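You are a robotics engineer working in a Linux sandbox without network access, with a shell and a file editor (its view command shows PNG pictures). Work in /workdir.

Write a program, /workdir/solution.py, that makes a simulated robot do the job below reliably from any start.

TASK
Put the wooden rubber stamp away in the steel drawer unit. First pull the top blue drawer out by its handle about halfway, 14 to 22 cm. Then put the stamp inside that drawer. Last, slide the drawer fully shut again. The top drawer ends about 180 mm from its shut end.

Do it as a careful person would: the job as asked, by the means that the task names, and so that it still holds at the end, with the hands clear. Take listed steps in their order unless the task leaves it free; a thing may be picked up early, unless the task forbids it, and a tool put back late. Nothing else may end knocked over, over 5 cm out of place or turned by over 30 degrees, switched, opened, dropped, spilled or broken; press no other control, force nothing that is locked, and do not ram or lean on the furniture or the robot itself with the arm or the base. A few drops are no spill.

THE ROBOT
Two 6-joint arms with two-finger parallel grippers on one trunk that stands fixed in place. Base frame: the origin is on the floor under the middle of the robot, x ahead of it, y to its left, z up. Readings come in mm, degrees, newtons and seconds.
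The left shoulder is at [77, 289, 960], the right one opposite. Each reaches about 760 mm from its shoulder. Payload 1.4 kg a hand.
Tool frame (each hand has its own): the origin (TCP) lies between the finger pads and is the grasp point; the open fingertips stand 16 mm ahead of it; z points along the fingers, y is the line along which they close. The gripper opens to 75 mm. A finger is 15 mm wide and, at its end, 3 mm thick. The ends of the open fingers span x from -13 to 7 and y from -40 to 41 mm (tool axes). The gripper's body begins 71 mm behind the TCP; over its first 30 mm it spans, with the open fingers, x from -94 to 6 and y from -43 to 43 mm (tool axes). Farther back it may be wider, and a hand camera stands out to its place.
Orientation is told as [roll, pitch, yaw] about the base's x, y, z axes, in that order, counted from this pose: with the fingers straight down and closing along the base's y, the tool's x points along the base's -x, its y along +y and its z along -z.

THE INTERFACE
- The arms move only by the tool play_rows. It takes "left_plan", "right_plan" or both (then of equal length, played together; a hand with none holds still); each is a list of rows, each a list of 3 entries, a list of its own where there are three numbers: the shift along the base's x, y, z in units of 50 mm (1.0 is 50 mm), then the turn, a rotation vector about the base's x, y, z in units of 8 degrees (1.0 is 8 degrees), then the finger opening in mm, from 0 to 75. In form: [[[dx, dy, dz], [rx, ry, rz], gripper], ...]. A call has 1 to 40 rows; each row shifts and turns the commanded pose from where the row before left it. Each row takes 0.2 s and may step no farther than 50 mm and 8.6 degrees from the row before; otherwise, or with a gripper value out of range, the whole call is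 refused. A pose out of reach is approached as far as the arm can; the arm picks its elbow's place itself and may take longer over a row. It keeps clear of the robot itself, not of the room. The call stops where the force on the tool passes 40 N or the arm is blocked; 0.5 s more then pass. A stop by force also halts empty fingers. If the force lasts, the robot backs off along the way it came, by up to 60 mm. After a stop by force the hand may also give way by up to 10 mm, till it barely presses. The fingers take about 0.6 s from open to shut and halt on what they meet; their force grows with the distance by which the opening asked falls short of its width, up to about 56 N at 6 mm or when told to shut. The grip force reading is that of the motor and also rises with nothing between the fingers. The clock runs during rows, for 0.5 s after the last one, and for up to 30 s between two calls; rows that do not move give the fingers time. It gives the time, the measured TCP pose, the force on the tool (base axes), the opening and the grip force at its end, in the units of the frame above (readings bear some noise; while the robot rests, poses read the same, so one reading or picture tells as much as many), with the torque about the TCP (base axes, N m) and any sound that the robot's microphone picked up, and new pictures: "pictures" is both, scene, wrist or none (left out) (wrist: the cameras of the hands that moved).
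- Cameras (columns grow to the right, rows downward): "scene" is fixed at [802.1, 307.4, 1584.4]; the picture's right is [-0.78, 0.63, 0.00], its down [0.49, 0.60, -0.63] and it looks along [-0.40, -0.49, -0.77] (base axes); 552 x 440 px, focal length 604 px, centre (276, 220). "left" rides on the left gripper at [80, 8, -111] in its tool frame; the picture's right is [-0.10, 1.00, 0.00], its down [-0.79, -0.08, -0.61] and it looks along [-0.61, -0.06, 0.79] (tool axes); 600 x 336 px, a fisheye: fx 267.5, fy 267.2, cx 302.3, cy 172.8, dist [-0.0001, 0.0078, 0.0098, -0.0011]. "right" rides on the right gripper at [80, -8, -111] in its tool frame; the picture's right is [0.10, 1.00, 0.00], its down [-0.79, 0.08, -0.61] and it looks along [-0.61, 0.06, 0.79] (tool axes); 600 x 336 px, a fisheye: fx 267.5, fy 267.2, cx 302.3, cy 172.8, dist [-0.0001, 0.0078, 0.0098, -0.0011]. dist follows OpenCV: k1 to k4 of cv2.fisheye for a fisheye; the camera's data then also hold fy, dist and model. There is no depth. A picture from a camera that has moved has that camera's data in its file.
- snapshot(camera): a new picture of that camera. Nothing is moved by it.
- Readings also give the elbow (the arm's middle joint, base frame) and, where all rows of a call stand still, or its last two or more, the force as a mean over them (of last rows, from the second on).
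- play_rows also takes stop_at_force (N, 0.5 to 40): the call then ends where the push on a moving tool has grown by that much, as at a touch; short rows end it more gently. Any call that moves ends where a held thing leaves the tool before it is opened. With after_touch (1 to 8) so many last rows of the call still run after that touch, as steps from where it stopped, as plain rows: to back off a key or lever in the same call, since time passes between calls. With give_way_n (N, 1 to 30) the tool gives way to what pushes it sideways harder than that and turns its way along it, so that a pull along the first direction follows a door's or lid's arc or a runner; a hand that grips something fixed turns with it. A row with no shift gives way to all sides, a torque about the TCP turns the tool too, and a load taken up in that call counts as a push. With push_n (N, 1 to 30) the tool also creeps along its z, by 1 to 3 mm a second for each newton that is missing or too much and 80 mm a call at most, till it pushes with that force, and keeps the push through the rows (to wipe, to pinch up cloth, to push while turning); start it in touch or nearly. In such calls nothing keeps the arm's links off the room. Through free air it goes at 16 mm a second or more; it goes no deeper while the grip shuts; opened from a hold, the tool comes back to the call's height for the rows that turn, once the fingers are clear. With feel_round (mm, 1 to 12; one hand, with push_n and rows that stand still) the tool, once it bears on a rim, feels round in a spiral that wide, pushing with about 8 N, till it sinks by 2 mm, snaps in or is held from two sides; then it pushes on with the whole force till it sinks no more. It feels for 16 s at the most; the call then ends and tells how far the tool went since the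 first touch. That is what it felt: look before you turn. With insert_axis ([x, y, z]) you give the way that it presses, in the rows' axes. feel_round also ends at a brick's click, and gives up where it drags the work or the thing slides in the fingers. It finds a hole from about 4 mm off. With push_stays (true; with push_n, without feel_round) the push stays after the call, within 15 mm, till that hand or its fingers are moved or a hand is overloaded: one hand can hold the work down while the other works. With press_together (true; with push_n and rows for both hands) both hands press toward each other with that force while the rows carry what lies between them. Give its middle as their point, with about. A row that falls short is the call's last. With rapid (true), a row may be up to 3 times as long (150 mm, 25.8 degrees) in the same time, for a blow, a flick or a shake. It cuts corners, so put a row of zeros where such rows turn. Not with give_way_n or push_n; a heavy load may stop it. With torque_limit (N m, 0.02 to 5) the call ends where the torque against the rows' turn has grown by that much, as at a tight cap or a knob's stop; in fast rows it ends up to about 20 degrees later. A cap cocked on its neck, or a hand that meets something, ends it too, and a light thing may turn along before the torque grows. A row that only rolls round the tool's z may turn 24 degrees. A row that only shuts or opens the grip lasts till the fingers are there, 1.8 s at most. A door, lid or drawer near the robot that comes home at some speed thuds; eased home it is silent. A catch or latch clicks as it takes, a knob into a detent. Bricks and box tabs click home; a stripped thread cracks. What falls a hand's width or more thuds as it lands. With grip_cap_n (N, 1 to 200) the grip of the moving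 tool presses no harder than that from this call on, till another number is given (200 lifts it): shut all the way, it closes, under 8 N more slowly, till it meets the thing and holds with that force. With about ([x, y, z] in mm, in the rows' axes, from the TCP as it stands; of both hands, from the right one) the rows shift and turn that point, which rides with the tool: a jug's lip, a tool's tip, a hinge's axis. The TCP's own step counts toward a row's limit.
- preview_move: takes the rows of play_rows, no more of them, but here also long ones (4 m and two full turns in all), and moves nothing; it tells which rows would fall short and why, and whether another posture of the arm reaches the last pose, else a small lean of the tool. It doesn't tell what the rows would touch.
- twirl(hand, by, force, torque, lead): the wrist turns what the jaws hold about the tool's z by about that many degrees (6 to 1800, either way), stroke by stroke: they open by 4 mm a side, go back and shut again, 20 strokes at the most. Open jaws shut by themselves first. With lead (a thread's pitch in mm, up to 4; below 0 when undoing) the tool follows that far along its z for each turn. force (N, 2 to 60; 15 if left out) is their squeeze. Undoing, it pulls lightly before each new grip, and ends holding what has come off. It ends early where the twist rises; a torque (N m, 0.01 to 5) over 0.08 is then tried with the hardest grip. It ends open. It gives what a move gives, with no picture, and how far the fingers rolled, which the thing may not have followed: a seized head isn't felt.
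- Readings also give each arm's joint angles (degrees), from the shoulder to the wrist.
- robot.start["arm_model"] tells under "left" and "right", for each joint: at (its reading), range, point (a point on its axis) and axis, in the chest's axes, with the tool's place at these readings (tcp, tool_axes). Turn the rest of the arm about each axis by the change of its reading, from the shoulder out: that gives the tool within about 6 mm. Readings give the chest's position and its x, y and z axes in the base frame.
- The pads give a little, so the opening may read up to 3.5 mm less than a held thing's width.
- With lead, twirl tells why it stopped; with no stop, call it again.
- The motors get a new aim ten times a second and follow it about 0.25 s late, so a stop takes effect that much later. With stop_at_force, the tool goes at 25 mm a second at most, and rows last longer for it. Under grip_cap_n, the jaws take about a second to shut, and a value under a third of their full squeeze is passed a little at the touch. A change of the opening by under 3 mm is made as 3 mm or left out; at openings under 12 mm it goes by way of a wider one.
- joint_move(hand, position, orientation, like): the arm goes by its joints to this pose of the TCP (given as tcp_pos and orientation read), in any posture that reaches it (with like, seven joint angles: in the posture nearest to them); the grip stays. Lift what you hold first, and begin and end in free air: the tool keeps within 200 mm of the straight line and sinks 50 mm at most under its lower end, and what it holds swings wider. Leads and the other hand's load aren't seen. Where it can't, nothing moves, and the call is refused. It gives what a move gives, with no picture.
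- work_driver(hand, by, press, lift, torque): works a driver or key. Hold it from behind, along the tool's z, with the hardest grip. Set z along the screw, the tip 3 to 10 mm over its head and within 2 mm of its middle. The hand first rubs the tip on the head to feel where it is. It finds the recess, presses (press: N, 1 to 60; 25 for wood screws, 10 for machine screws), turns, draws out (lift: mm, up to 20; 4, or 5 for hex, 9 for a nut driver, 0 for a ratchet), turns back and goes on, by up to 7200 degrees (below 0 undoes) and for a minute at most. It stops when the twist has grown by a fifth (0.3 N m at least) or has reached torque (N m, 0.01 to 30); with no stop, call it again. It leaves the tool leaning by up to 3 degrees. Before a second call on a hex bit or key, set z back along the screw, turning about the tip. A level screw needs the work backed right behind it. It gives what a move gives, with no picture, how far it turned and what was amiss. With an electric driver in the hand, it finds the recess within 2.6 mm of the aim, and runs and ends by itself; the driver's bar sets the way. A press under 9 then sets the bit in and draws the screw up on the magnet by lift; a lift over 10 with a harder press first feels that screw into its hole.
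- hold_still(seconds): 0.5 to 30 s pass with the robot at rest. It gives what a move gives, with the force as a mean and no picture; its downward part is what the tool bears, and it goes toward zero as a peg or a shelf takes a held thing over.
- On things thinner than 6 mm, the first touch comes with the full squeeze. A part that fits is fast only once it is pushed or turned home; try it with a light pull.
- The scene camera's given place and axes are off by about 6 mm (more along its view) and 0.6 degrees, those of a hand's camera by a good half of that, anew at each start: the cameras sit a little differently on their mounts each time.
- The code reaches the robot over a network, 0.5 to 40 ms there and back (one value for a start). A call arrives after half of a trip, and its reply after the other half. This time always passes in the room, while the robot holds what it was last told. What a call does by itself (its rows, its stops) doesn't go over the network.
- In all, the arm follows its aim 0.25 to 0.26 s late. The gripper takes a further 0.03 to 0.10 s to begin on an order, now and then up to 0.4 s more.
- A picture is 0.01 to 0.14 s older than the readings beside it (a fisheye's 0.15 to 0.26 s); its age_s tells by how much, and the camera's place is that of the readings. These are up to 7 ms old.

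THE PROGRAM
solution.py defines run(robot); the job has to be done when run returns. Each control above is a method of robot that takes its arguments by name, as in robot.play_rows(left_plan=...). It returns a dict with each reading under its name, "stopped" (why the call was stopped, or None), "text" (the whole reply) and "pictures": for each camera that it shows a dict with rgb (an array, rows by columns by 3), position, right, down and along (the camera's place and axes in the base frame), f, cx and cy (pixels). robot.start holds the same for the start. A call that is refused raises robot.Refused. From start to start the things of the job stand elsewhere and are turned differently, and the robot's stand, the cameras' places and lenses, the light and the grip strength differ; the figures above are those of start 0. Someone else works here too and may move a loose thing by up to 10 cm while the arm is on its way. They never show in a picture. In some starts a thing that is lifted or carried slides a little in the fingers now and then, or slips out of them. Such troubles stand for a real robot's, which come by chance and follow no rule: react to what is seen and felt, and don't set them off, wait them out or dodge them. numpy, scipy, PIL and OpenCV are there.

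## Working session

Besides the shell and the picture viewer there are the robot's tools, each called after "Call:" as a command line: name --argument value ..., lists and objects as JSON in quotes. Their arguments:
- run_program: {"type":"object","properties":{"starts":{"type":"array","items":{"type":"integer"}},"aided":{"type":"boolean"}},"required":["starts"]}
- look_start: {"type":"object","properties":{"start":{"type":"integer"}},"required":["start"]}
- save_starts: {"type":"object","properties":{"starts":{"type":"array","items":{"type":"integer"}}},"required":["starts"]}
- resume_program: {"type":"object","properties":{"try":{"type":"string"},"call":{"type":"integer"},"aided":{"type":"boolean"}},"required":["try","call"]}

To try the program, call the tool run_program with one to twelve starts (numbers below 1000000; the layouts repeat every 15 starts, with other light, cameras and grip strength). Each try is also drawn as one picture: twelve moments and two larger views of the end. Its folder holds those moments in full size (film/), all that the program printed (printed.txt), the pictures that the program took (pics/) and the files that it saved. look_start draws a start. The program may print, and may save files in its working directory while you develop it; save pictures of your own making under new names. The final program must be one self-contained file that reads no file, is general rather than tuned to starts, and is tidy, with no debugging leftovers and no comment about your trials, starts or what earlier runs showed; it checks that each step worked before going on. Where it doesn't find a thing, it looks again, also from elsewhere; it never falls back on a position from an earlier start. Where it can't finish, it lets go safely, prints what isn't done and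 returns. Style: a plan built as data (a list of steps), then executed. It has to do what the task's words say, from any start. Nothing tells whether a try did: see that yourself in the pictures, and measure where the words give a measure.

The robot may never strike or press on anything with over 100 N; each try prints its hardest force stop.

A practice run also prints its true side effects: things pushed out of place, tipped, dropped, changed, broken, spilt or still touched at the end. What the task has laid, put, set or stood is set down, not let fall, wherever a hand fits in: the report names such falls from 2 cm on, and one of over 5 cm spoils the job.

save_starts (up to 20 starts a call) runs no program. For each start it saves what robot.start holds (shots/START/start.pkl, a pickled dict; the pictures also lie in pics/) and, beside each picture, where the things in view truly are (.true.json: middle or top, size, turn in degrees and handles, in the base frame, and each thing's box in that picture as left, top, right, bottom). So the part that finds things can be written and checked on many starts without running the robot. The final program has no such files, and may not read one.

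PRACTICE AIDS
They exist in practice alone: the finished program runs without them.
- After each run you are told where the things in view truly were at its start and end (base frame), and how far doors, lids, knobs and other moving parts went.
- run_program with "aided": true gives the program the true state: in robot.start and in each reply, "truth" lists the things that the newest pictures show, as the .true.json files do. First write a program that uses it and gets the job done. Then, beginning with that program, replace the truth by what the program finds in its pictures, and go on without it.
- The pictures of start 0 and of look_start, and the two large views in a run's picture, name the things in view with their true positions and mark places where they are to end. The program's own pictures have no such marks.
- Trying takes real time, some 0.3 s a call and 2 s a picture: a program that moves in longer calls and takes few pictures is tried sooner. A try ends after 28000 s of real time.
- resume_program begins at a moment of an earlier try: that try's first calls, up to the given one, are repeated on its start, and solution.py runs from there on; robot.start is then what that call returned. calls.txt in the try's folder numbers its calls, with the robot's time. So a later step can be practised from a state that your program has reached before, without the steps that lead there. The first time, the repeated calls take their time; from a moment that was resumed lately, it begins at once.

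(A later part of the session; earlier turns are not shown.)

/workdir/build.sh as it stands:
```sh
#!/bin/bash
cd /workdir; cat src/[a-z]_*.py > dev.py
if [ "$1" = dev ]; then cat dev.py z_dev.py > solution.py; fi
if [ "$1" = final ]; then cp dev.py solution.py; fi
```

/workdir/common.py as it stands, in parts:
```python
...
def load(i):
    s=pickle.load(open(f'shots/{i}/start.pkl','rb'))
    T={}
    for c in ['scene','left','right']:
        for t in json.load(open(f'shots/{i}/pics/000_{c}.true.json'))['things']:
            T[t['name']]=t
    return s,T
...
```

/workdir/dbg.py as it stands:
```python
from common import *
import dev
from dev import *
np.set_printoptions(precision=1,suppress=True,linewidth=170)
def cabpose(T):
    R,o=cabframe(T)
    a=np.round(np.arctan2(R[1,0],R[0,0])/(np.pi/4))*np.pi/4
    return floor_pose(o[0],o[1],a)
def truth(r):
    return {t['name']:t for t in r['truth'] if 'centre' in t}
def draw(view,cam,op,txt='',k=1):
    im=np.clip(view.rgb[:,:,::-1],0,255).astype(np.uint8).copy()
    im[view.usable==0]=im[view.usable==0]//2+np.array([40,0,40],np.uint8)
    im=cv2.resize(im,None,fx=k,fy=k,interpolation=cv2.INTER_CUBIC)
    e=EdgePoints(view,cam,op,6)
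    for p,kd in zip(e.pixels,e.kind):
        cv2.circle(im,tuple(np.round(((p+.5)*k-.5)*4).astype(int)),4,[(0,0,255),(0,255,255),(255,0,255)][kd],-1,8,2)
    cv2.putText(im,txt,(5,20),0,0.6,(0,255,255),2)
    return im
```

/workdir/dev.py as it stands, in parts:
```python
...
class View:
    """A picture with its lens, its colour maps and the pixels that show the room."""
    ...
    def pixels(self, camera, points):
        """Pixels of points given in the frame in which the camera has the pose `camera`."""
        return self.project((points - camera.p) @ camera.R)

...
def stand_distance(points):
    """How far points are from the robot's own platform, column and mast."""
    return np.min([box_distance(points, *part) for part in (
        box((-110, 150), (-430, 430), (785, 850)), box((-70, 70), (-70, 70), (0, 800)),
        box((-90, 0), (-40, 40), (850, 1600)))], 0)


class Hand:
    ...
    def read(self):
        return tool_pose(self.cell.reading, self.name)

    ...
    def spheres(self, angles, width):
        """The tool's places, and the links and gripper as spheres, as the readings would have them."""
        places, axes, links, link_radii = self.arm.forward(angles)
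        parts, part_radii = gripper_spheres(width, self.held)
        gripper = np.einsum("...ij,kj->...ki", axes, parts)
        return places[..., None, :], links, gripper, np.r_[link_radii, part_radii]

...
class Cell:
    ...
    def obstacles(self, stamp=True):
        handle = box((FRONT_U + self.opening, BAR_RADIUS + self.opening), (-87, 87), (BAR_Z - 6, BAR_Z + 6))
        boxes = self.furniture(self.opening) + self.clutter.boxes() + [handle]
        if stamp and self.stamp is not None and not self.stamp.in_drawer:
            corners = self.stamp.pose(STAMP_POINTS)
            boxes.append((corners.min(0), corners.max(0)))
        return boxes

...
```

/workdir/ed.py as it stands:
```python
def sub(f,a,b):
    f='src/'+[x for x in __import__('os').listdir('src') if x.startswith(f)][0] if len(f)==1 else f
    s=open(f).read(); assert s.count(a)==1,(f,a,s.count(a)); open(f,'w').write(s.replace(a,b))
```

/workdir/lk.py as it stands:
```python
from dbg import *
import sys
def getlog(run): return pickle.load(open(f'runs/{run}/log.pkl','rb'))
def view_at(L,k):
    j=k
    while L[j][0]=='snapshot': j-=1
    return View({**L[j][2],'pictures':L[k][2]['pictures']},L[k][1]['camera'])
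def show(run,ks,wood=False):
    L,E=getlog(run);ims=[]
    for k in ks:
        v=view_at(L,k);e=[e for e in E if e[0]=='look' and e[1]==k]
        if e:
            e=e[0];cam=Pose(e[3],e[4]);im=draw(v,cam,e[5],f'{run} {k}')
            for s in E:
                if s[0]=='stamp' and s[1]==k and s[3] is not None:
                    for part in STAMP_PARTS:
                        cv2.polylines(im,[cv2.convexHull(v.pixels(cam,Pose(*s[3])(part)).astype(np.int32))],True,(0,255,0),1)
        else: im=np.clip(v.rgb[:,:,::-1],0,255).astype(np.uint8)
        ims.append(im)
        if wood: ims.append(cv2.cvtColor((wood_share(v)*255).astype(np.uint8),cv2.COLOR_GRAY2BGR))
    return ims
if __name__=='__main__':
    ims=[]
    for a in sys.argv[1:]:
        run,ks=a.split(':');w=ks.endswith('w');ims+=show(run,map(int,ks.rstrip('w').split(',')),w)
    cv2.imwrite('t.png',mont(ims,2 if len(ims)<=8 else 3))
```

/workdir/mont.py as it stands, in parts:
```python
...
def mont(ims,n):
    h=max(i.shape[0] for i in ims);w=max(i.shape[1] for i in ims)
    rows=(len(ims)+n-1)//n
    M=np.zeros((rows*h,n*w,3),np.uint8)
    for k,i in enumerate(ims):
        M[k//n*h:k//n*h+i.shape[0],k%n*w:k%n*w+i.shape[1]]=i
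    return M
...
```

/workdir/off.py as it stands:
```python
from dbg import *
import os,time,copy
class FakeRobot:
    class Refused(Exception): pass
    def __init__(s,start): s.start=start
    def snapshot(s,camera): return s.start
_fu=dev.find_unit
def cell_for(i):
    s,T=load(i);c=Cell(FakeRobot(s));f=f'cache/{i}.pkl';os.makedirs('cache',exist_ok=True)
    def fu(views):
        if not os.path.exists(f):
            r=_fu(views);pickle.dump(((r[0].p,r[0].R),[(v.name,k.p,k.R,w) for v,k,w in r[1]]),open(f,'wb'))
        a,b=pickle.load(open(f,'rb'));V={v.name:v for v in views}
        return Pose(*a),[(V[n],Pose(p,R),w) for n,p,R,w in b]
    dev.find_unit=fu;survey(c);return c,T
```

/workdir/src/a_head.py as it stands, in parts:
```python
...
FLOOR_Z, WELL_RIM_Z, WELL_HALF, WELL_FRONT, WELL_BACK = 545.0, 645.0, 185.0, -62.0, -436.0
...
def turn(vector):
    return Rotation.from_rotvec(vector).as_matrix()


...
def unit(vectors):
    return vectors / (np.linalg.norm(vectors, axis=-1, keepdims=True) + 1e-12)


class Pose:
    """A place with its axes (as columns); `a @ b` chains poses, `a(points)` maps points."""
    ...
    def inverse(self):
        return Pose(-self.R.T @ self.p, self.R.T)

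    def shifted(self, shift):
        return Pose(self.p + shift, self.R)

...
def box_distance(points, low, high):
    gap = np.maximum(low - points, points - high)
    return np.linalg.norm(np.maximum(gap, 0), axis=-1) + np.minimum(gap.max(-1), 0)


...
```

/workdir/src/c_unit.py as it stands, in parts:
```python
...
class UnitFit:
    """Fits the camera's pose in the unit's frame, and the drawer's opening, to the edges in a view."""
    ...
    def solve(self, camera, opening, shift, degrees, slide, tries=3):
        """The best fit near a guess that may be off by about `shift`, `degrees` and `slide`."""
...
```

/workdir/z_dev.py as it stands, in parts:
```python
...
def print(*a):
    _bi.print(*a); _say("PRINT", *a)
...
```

View /workdir/t.png

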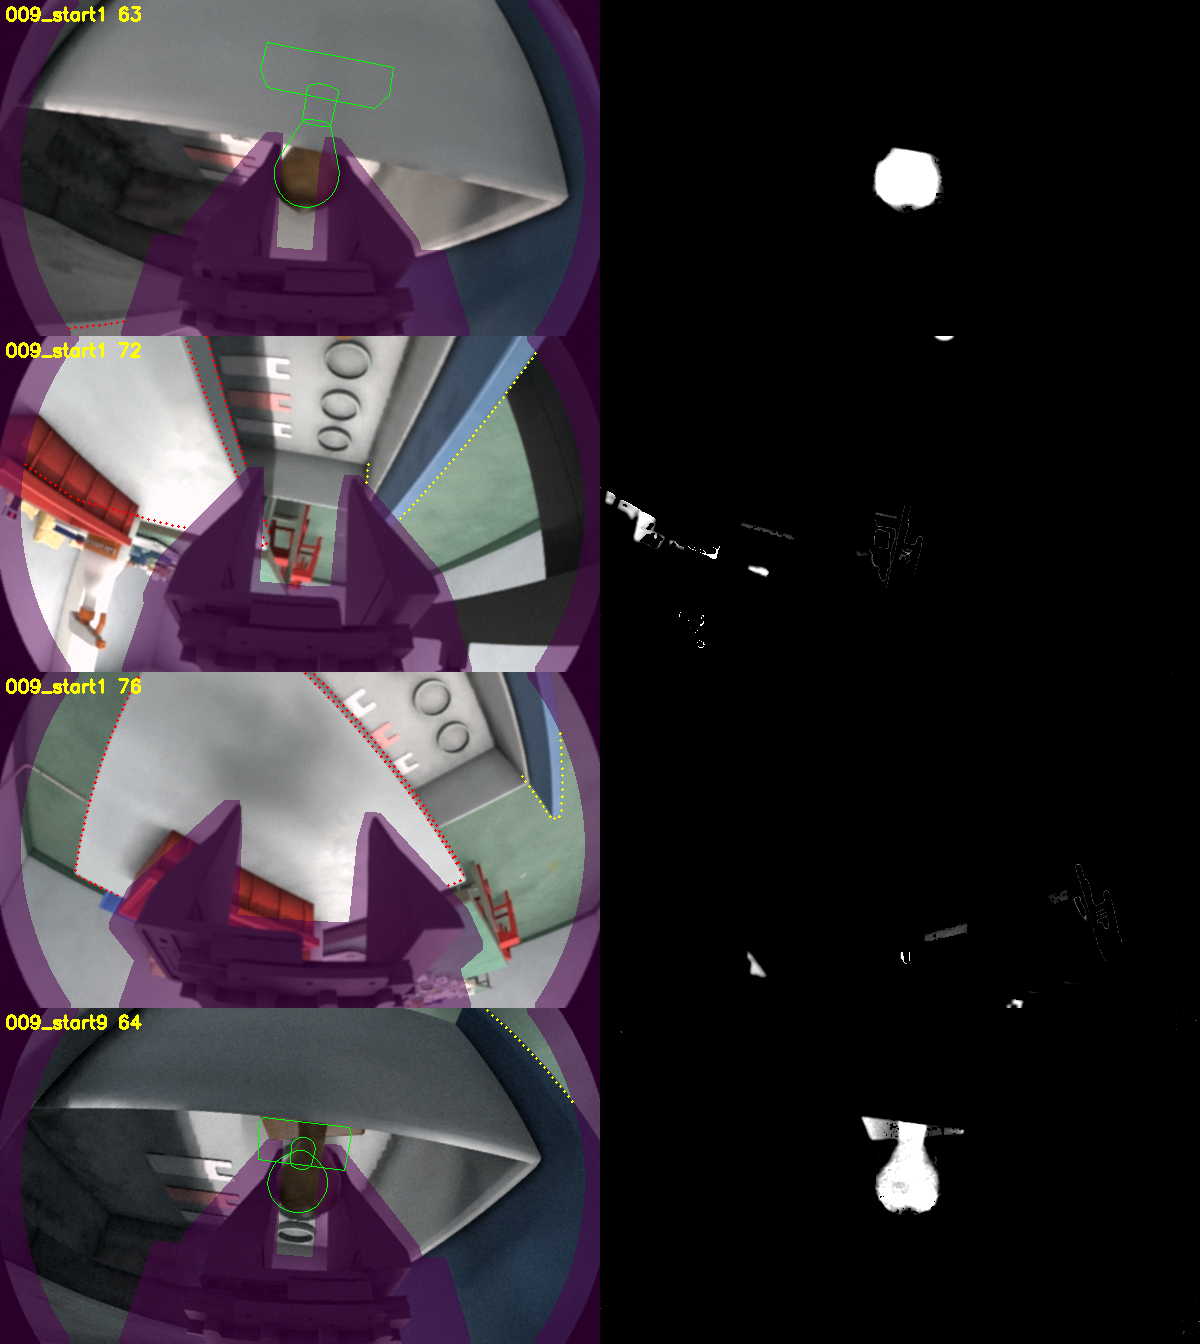

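```bash
cd /workdir && cat > p3.py <<'E'
from off import *
from lk import getlog
c,T=cell_for(1);c.opening=184
L,E=getlog('009_start1');h=c.hands[1]
c.reading=L[25][2];h.shift=c.unit.R@[4.7,-1.6,8.2];h.twist=turn(np.radians(c.unit.R@[.8,3.3,1.2]))
c.hands[0].command=c.hands[0].read()
p=h.read().shifted(c.unit.R@[4.1,-2.2,4.5])
ob=c.obstacles()
for k in (26,27):
    for row in L[k][1]['right_plan']:
        p=Pose(p.p+50*np.array(row[0]),turn(np.radians(8*np.array(row[1])))@p.R)
        q=h.arm.solve(p.p,p.R)[0]
        pl,li,gr,ra=h.spheres(q,75);real=c.unit.inverse()(np.concatenate([li,pl+gr@h.twist.T])+h.shift)
        D=np.array([box_distance(real,*b)-ra for b in ob]);i=np.unravel_index(D.argmin(),D.shape)
        print(k,c.unit.inverse()(p.p+h.shift),np.degrees(q).round(),'%.0f'%D.min(),i[0],i[1],'stand %.0f'%(stand_distance(np.concatenate([li,pl+gr]))-ra).min())
E
OMP_NUM_THREADS=1 python p3.py | head -30
```

```text
26 [191.3  -6.3 700. ] [ 68.  52. 102.  20. -11. -22.] -2 2 37 stand 31
26 [181.5 -16.9 716.4] [ 67.  50. 101.  20. -12. -22.] -0 2 37 stand 39
26 [167.7 -30.4 741.1] [ 66.  46. 101.  20. -13. -21.] 26 2 37 stand 42
26 [154.4 -42.  766.9] [ 66.  43. 100.  20. -13. -21.] 46 2 25 stand 53
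26 [141.6 -51.7 793.7] [ 65.  40.  99.  20. -14. -20.] 57 2 25 stand 64
26 [129.3 -59.5 821.5] [ 64.  37.  98.  20. -15. -19.] 79 2 25 stand 75
26 [117.8 -65.3 850. ] [ 63.  34.  98.  20. -16. -19.] 105 2 25 stand 87
26 [107.  -69.1 879.1] [ 63.  30.  97.  20. -17. -18.] 134 2 25 stand 105
26 [ 97.1 -71.1 908.7] [ 62.  27.  96.  20. -17. -18.] 163 2 25 stand 125
26 [ 88.1 -71.1 938.7] [ 61.  24.  96.  20. -18. -17.] 193 2 25 stand 143
26 [ 80.1 -69.3 968.9] [ 61.  21.  95.  20. -19. -17.] 224 2 25 stand 149
26 [ 73.2 -65.7 999.1] [ 60.  18.  94.  20. -20. -16.] 255 2 25 stand 156
26 [  67.3  -60.2 1029.4] [ 59.  15.  94.  20. -20. -16.] 286 2 25 stand 157
26 [  62.7  -53.1 1059.5] [ 58.  12.  93.  20. -21. -15.] 309 12 37 stand 160
26 [  59.2  -44.3 1089.4] [ 58.   9.  92.  20. -22. -15.] 329 12 37 stand 163
26 [  57.   -34.  1118.8] [ 57.   6.  92.  20. -23. -14.] 344 10 37 stand 165
26 [  56.   -22.1 1147.7] [ 56.   3.  91.  20. -24. -14.] 359 10 37 stand 166
26 [  56.4   -8.8 1176.1] [ 56.  -0.  90.  20. -24. -13.] 378 10 37 stand 169
26 [  58.1    5.8 1203.7] [ 55.  -3.  90.  20. -25. -13.] 399 10 25 stand 170
26 [  61.1   21.7 1230.5] [ 54.  -6.  89.  20. -26. -12.] 413 2 0 stand 167
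26 [  65.5   38.8 1256.3] [ 53.  -9.  88.  20. -26. -12.] 415 2 0 stand 166
26 [  71.2   56.9 1281.2] [ 53. -12.  88.  20. -27. -11.] 417 2 0 stand 166
26 [  78.3   76.  1304.9] [ 52. -15.  87.  21. -28. -11.] 419 2 0 stand 167
26 [  86.7   96.  1327.5] [ 51. -18.  86.  21. -29. -10.] 421 2 0 stand 170
26 [  78.3   83.6 1307.9] [ 50. -16.  87.  21. -25. -12.] 420 2 0 stand 172
26 [  68.7   68.9 1282. ] [ 49. -14.  89.  21. -20. -14.] 419 2 0 stand 176
26 [  60.3   56.1 1254.7] [ 48. -12.  90.  22. -16. -15.] 417 2 0 stand 182
26 [  53.2   45.1 1226.3] [ 47. -10.  91.  22. -11. -17.] 411 12 17 stand 190
26 [  47.5   36.  1196.9] [ 45.  -8.  93.  23.  -7. -19.] 391 12 17 stand 198
26 [  43.4   28.6 1166.8] [ 44.  -5.  94.  23.  -2. -21.] 370 12 17 stand 200
```

```bash
cd /workdir && cat cal.py; OMP_NUM_THREADS=1 python lk.py 009_start1:29,53,57,60,83,86 009_start9:58,61
```

```text
from dbg import *
import glob,sys
names='SLAB_Z SLAB_FRONT SLAB_BACK SLAB_HALF FRONT_U PANEL_BACK FRONT_HALF PANEL_TOP FRONTS_BOTTOM LOW_BAR_Z BAR_HALF LABEL_Z MID_LABEL_Z LOW_LABEL_Z LABEL_HALF_V LABEL_HALF_Z PANEL_BOTTOM'.split()
D=[]
for i in range(20):
    s,T=load(i);C=cabpose(T)
    for c in['scene','left','right']:
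        v=View(s,c);f=UnitFit(v);g=C.inverse()@v.camera
        cam,o,n,sh=f.solve(g,0,8,.7 if c=='scene' else 3,0)
        if n>100 and sh>.45:D.append([f,g,cam,0,c])
for fn in sys.argv[1:]:
  L=pickle.load(open(fn,'rb'));C=cabpose(truth(L[0]))
  for r in L[1:]:
    for c in r.get('pictures',{}):
        if c=='scene' or 'top drawer' not in truth(r):continue
        v=View(r,c);f=UnitFit(v);g=C.inverse()@v.camera;op=truth(r)['top drawer']['now']
        cam,o,n,sh=f.solve(g,op,8,3,0)
        if n>90 and sh>.4:D+=[[f,g,cam,op,c]]*2
print(len(D))
for it in range(6):
    E0=unit_edges();dE=[]
    for nm in names:
        setattr(dev,nm,getattr(dev,nm)+1);E1=unit_edges();setattr(dev,nm,getattr(dev,nm)-1)
        dE.append([[b[0]-a[0],b[1]-a[1]] for a,b in zip(E0,E1)])
    dE=np.array(dE);A=np.array([e[0] for e in E0]);B=np.array([e[1] for e in E0]);K=np.array([e[3] for e in E0]);M=np.array([e[6] for e in E0])
    H=np.eye(len(names))*1e-2;b=np.zeros(len(names));tot=[]
    for d in D:
        f,g,cam,op,c=d;sp=np.r_[[10]*3,[np.radians(.7 if c=='scene' else 3)]*3,.01]
        cam,_,n,sh=f.polish(cam,op,(g,op),sp);d[2]=cam;tot.append(sh)
        e=EdgePoints(f.view,cam,op,6);off,cl=f.matches(e,4)
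        P=e.points-e.moves[:,None]*op*EX
        t=np.clip(((P[:,None]-A)*(B-A)).sum(-1)/((B-A)**2).sum(-1),0,1)
        dist=np.linalg.norm(P[:,None]-A-t[...,None]*(B-A),axis=-1)+1e3*(K!=e.kind[:,None])+1e3*(M!=e.moves[:,None])
        j=dist.argmin(1);t=t[np.arange(len(j)),j][None,:,None]
        dP=dE[:,j,0]*(1-t)+dE[:,j,1]*t
        Jd=((f.view.pixels(cam,e.points+dP)-e.pixels)*e.normals).sum(-1).T
        pr=np.diag([.5,.5,.5,.002,.002,.002,.5])
        Jc=(((f._shifted_pixels(e,cam,pr)-e.pixels)*e.normals).sum(-1).T/np.diag(pr))
        w=.3*cl/(1+(off/2)**2)**2
        Hc=(Jc.T*w)@Jc+np.diag(sp**-2.);Hx=(Jd.T*w)@Jc;bc=Jc.T@(w*off)-f._offset(cam,op,(g,op))/sp**2
        H+=(Jd.T*w)@Jd-Hx@np.linalg.solve(Hc,Hx.T);b+=Jd.T@(w*off)-Hx@np.linalg.solve(Hc,bc)
    x=np.linalg.solve(H,b)*1.4
    for nm,k in zip(names,x):setattr(dev,nm,getattr(dev,nm)+k)
    print(it,round(np.mean(tot),3),{nm:round(float(getattr(dev,nm)),1) for nm in names} if it>3 else '')
```

View /workdir/t.png

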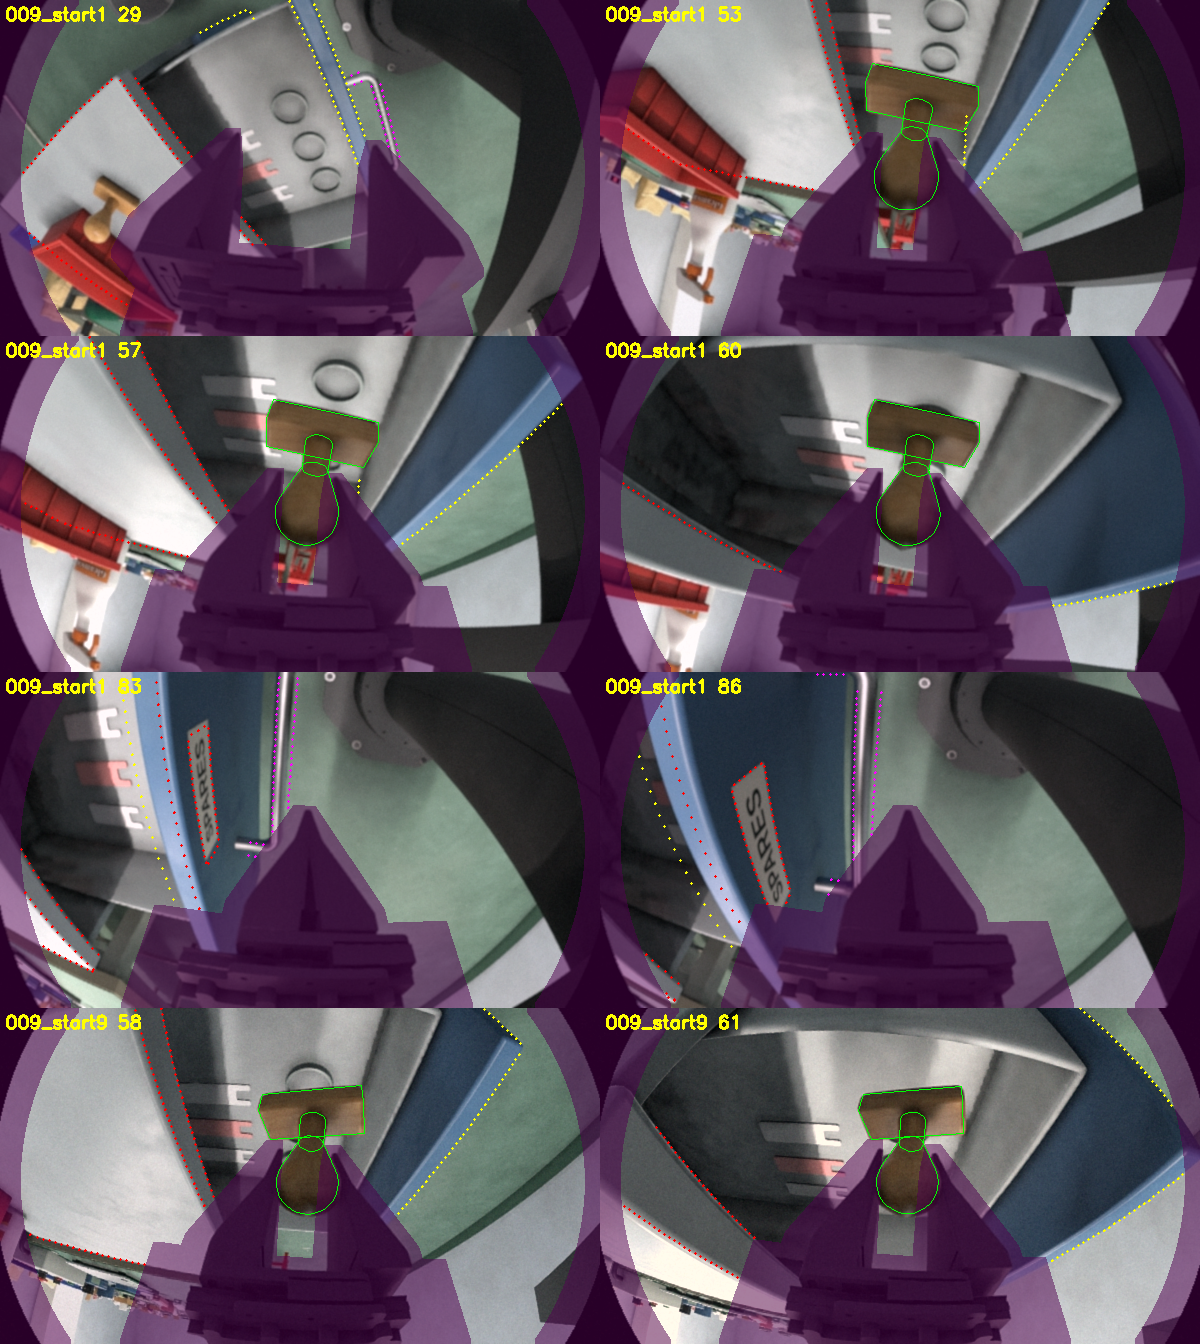

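```bash
cd /workdir && python - <<'E'
s=open('cal.py').read()
a=s.index('for i in range(20):');b=s.index('print(len(D))')
s=s[:a]+'''from lk import getlog,view_at
dev.PANEL_TOP=718
for i in range(0,15,2):
    s,T=load(i);C=cabpose(T)
    for c in['scene','left','right']:
        v=View(s,c);f=UnitFit(v);g=C.inverse()@v.camera
        cam,o,n,sh=f.solve(g,0,8,.7 if c=='scene' else 3,0)
        if n>100 and sh>.45:D.append([f,g,cam,0,c])
for fn in sys.argv[1:]:
  L,E=getlog(fn)
  for e in E:
    if e[0]!='look' or not e[6]:continue
    k=e[1];tt={**truth(L[k-1][2]),**truth(L[k][2])} if 'truth' in L[k-1][2] else truth(L[k][2])
    if 'top drawer' not in tt or 'now' not in tt['top drawer']:continue
    v=view_at(L,k);f=UnitFit(v);g=Pose(e[3],e[4]);op=tt['top drawer']['now']
    cam,o,n,sh=f.solve(g,op,4,2,0)
    if n>70 and sh>.4:D+=[[f,g,cam,op,e[2]]]
'''+s[b:]
open('cal2.py','w').write(s)
E
OMP_NUM_THREADS=1 python cal2.py 009_start0 009_start1 009_start9
```

```text
56
0 0.725 
1 0.739 
2 0.742 
3 0.744 
4 0.745 {'SLAB_Z': 724.6, 'SLAB_FRONT': -33.4, 'SLAB_BACK': -555.7, 'SLAB_HALF': 225.4, 'FRONT_U': -36.1, 'PANEL_BACK': -52.9, 'FRONT_HALF': 217.8, 'PANEL_TOP': 715.7, 'FRONTS_BOTTOM': 81.7, 'LOW_BAR_Z': 212.6, 'BAR_HALF': 80.8, 'LABEL_Z': 688.0, 'MID_LABEL_Z': 495.1, 'LOW_LABEL_Z': 288.9, 'LABEL_HALF_V': 41.0, 'LABEL_HALF_Z': 12.5, 'PANEL_BOTTOM': 528.1}
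5 0.744 {'SLAB_Z': 724.6, 'SLAB_FRONT': -33.4, 'SLAB_BACK': -555.5, 'SLAB_HALF': 225.4, 'FRONT_U': -36.0, 'PANEL_BACK': -52.9, 'FRONT_HALF': 217.8, 'PANEL_TOP': 715.7, 'FRONTS_BOTTOM': 81.4, 'LOW_BAR_Z': 212.6, 'BAR_HALF': 80.9, 'LABEL_Z': 688.0, 'MID_LABEL_Z': 495.1, 'LOW_LABEL_Z': 289.0, 'LABEL_HALF_V': 41.0, 'LABEL_HALF_Z': 12.5, 'PANEL_BOTTOM': 528.1}
```

```bash
cd /workdir && python - <<'E'
from ed import sub
sub('a','722.0, 528.0, 78.0','716.0, 528.0, 80.0')
sub('a','-33.5, -558.0, 225.0','-33.5, -556.0, 225.0')
sub('a','632.0, 435.0, 211.0','632.0, 435.0, 212.0')
sub('a','688.0, 495.0, 288.0','688.0, 495.0, 289.0')
E
./build.sh dev; cat > p4.py <<'E'
from lk import *
ims=[]
for run,k,op in (('009_start1',29,181.6),('009_start1',57,181.6),('009_start1',60,181.6),('009_start9',26,180.4),('009_start9',58,180.4),('009_start9',61,180.4)):
    L,E=getlog(run);v=view_at(L,k);e=[e for e in E if e[0]=='look' and e[1]==k][0]
    cam,o,n,sh=UnitFit(v).solve(Pose(e[3],e[4]),op,4,2,0)
    im=draw(v,cam,op,f'{k} {sh:.2f}')
    for z,col in((FLOOR_Z,(0,255,0)),(WELL_RIM_Z,(255,255,0))):
        P=np.array([(-33,-WELL_HALF,z),(WELL_FRONT+op,-WELL_HALF,z),(WELL_FRONT+op,WELL_HALF,z),(-33,WELL_HALF,z)])
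        for a,b in zip(P,P[1:]):
            for p in v.pixels(cam,np.linspace(a,b,40)):
                if np.abs(p).max()<2000:cv2.circle(im,tuple(np.round(p*4).astype(int)),4,col,-1,8,2)
    ims.append(im)
cv2.imwrite('t.png',mont(ims,2))
E
OMP_NUM_THREADS=1 python p4.py
```

```text
(no output)
```

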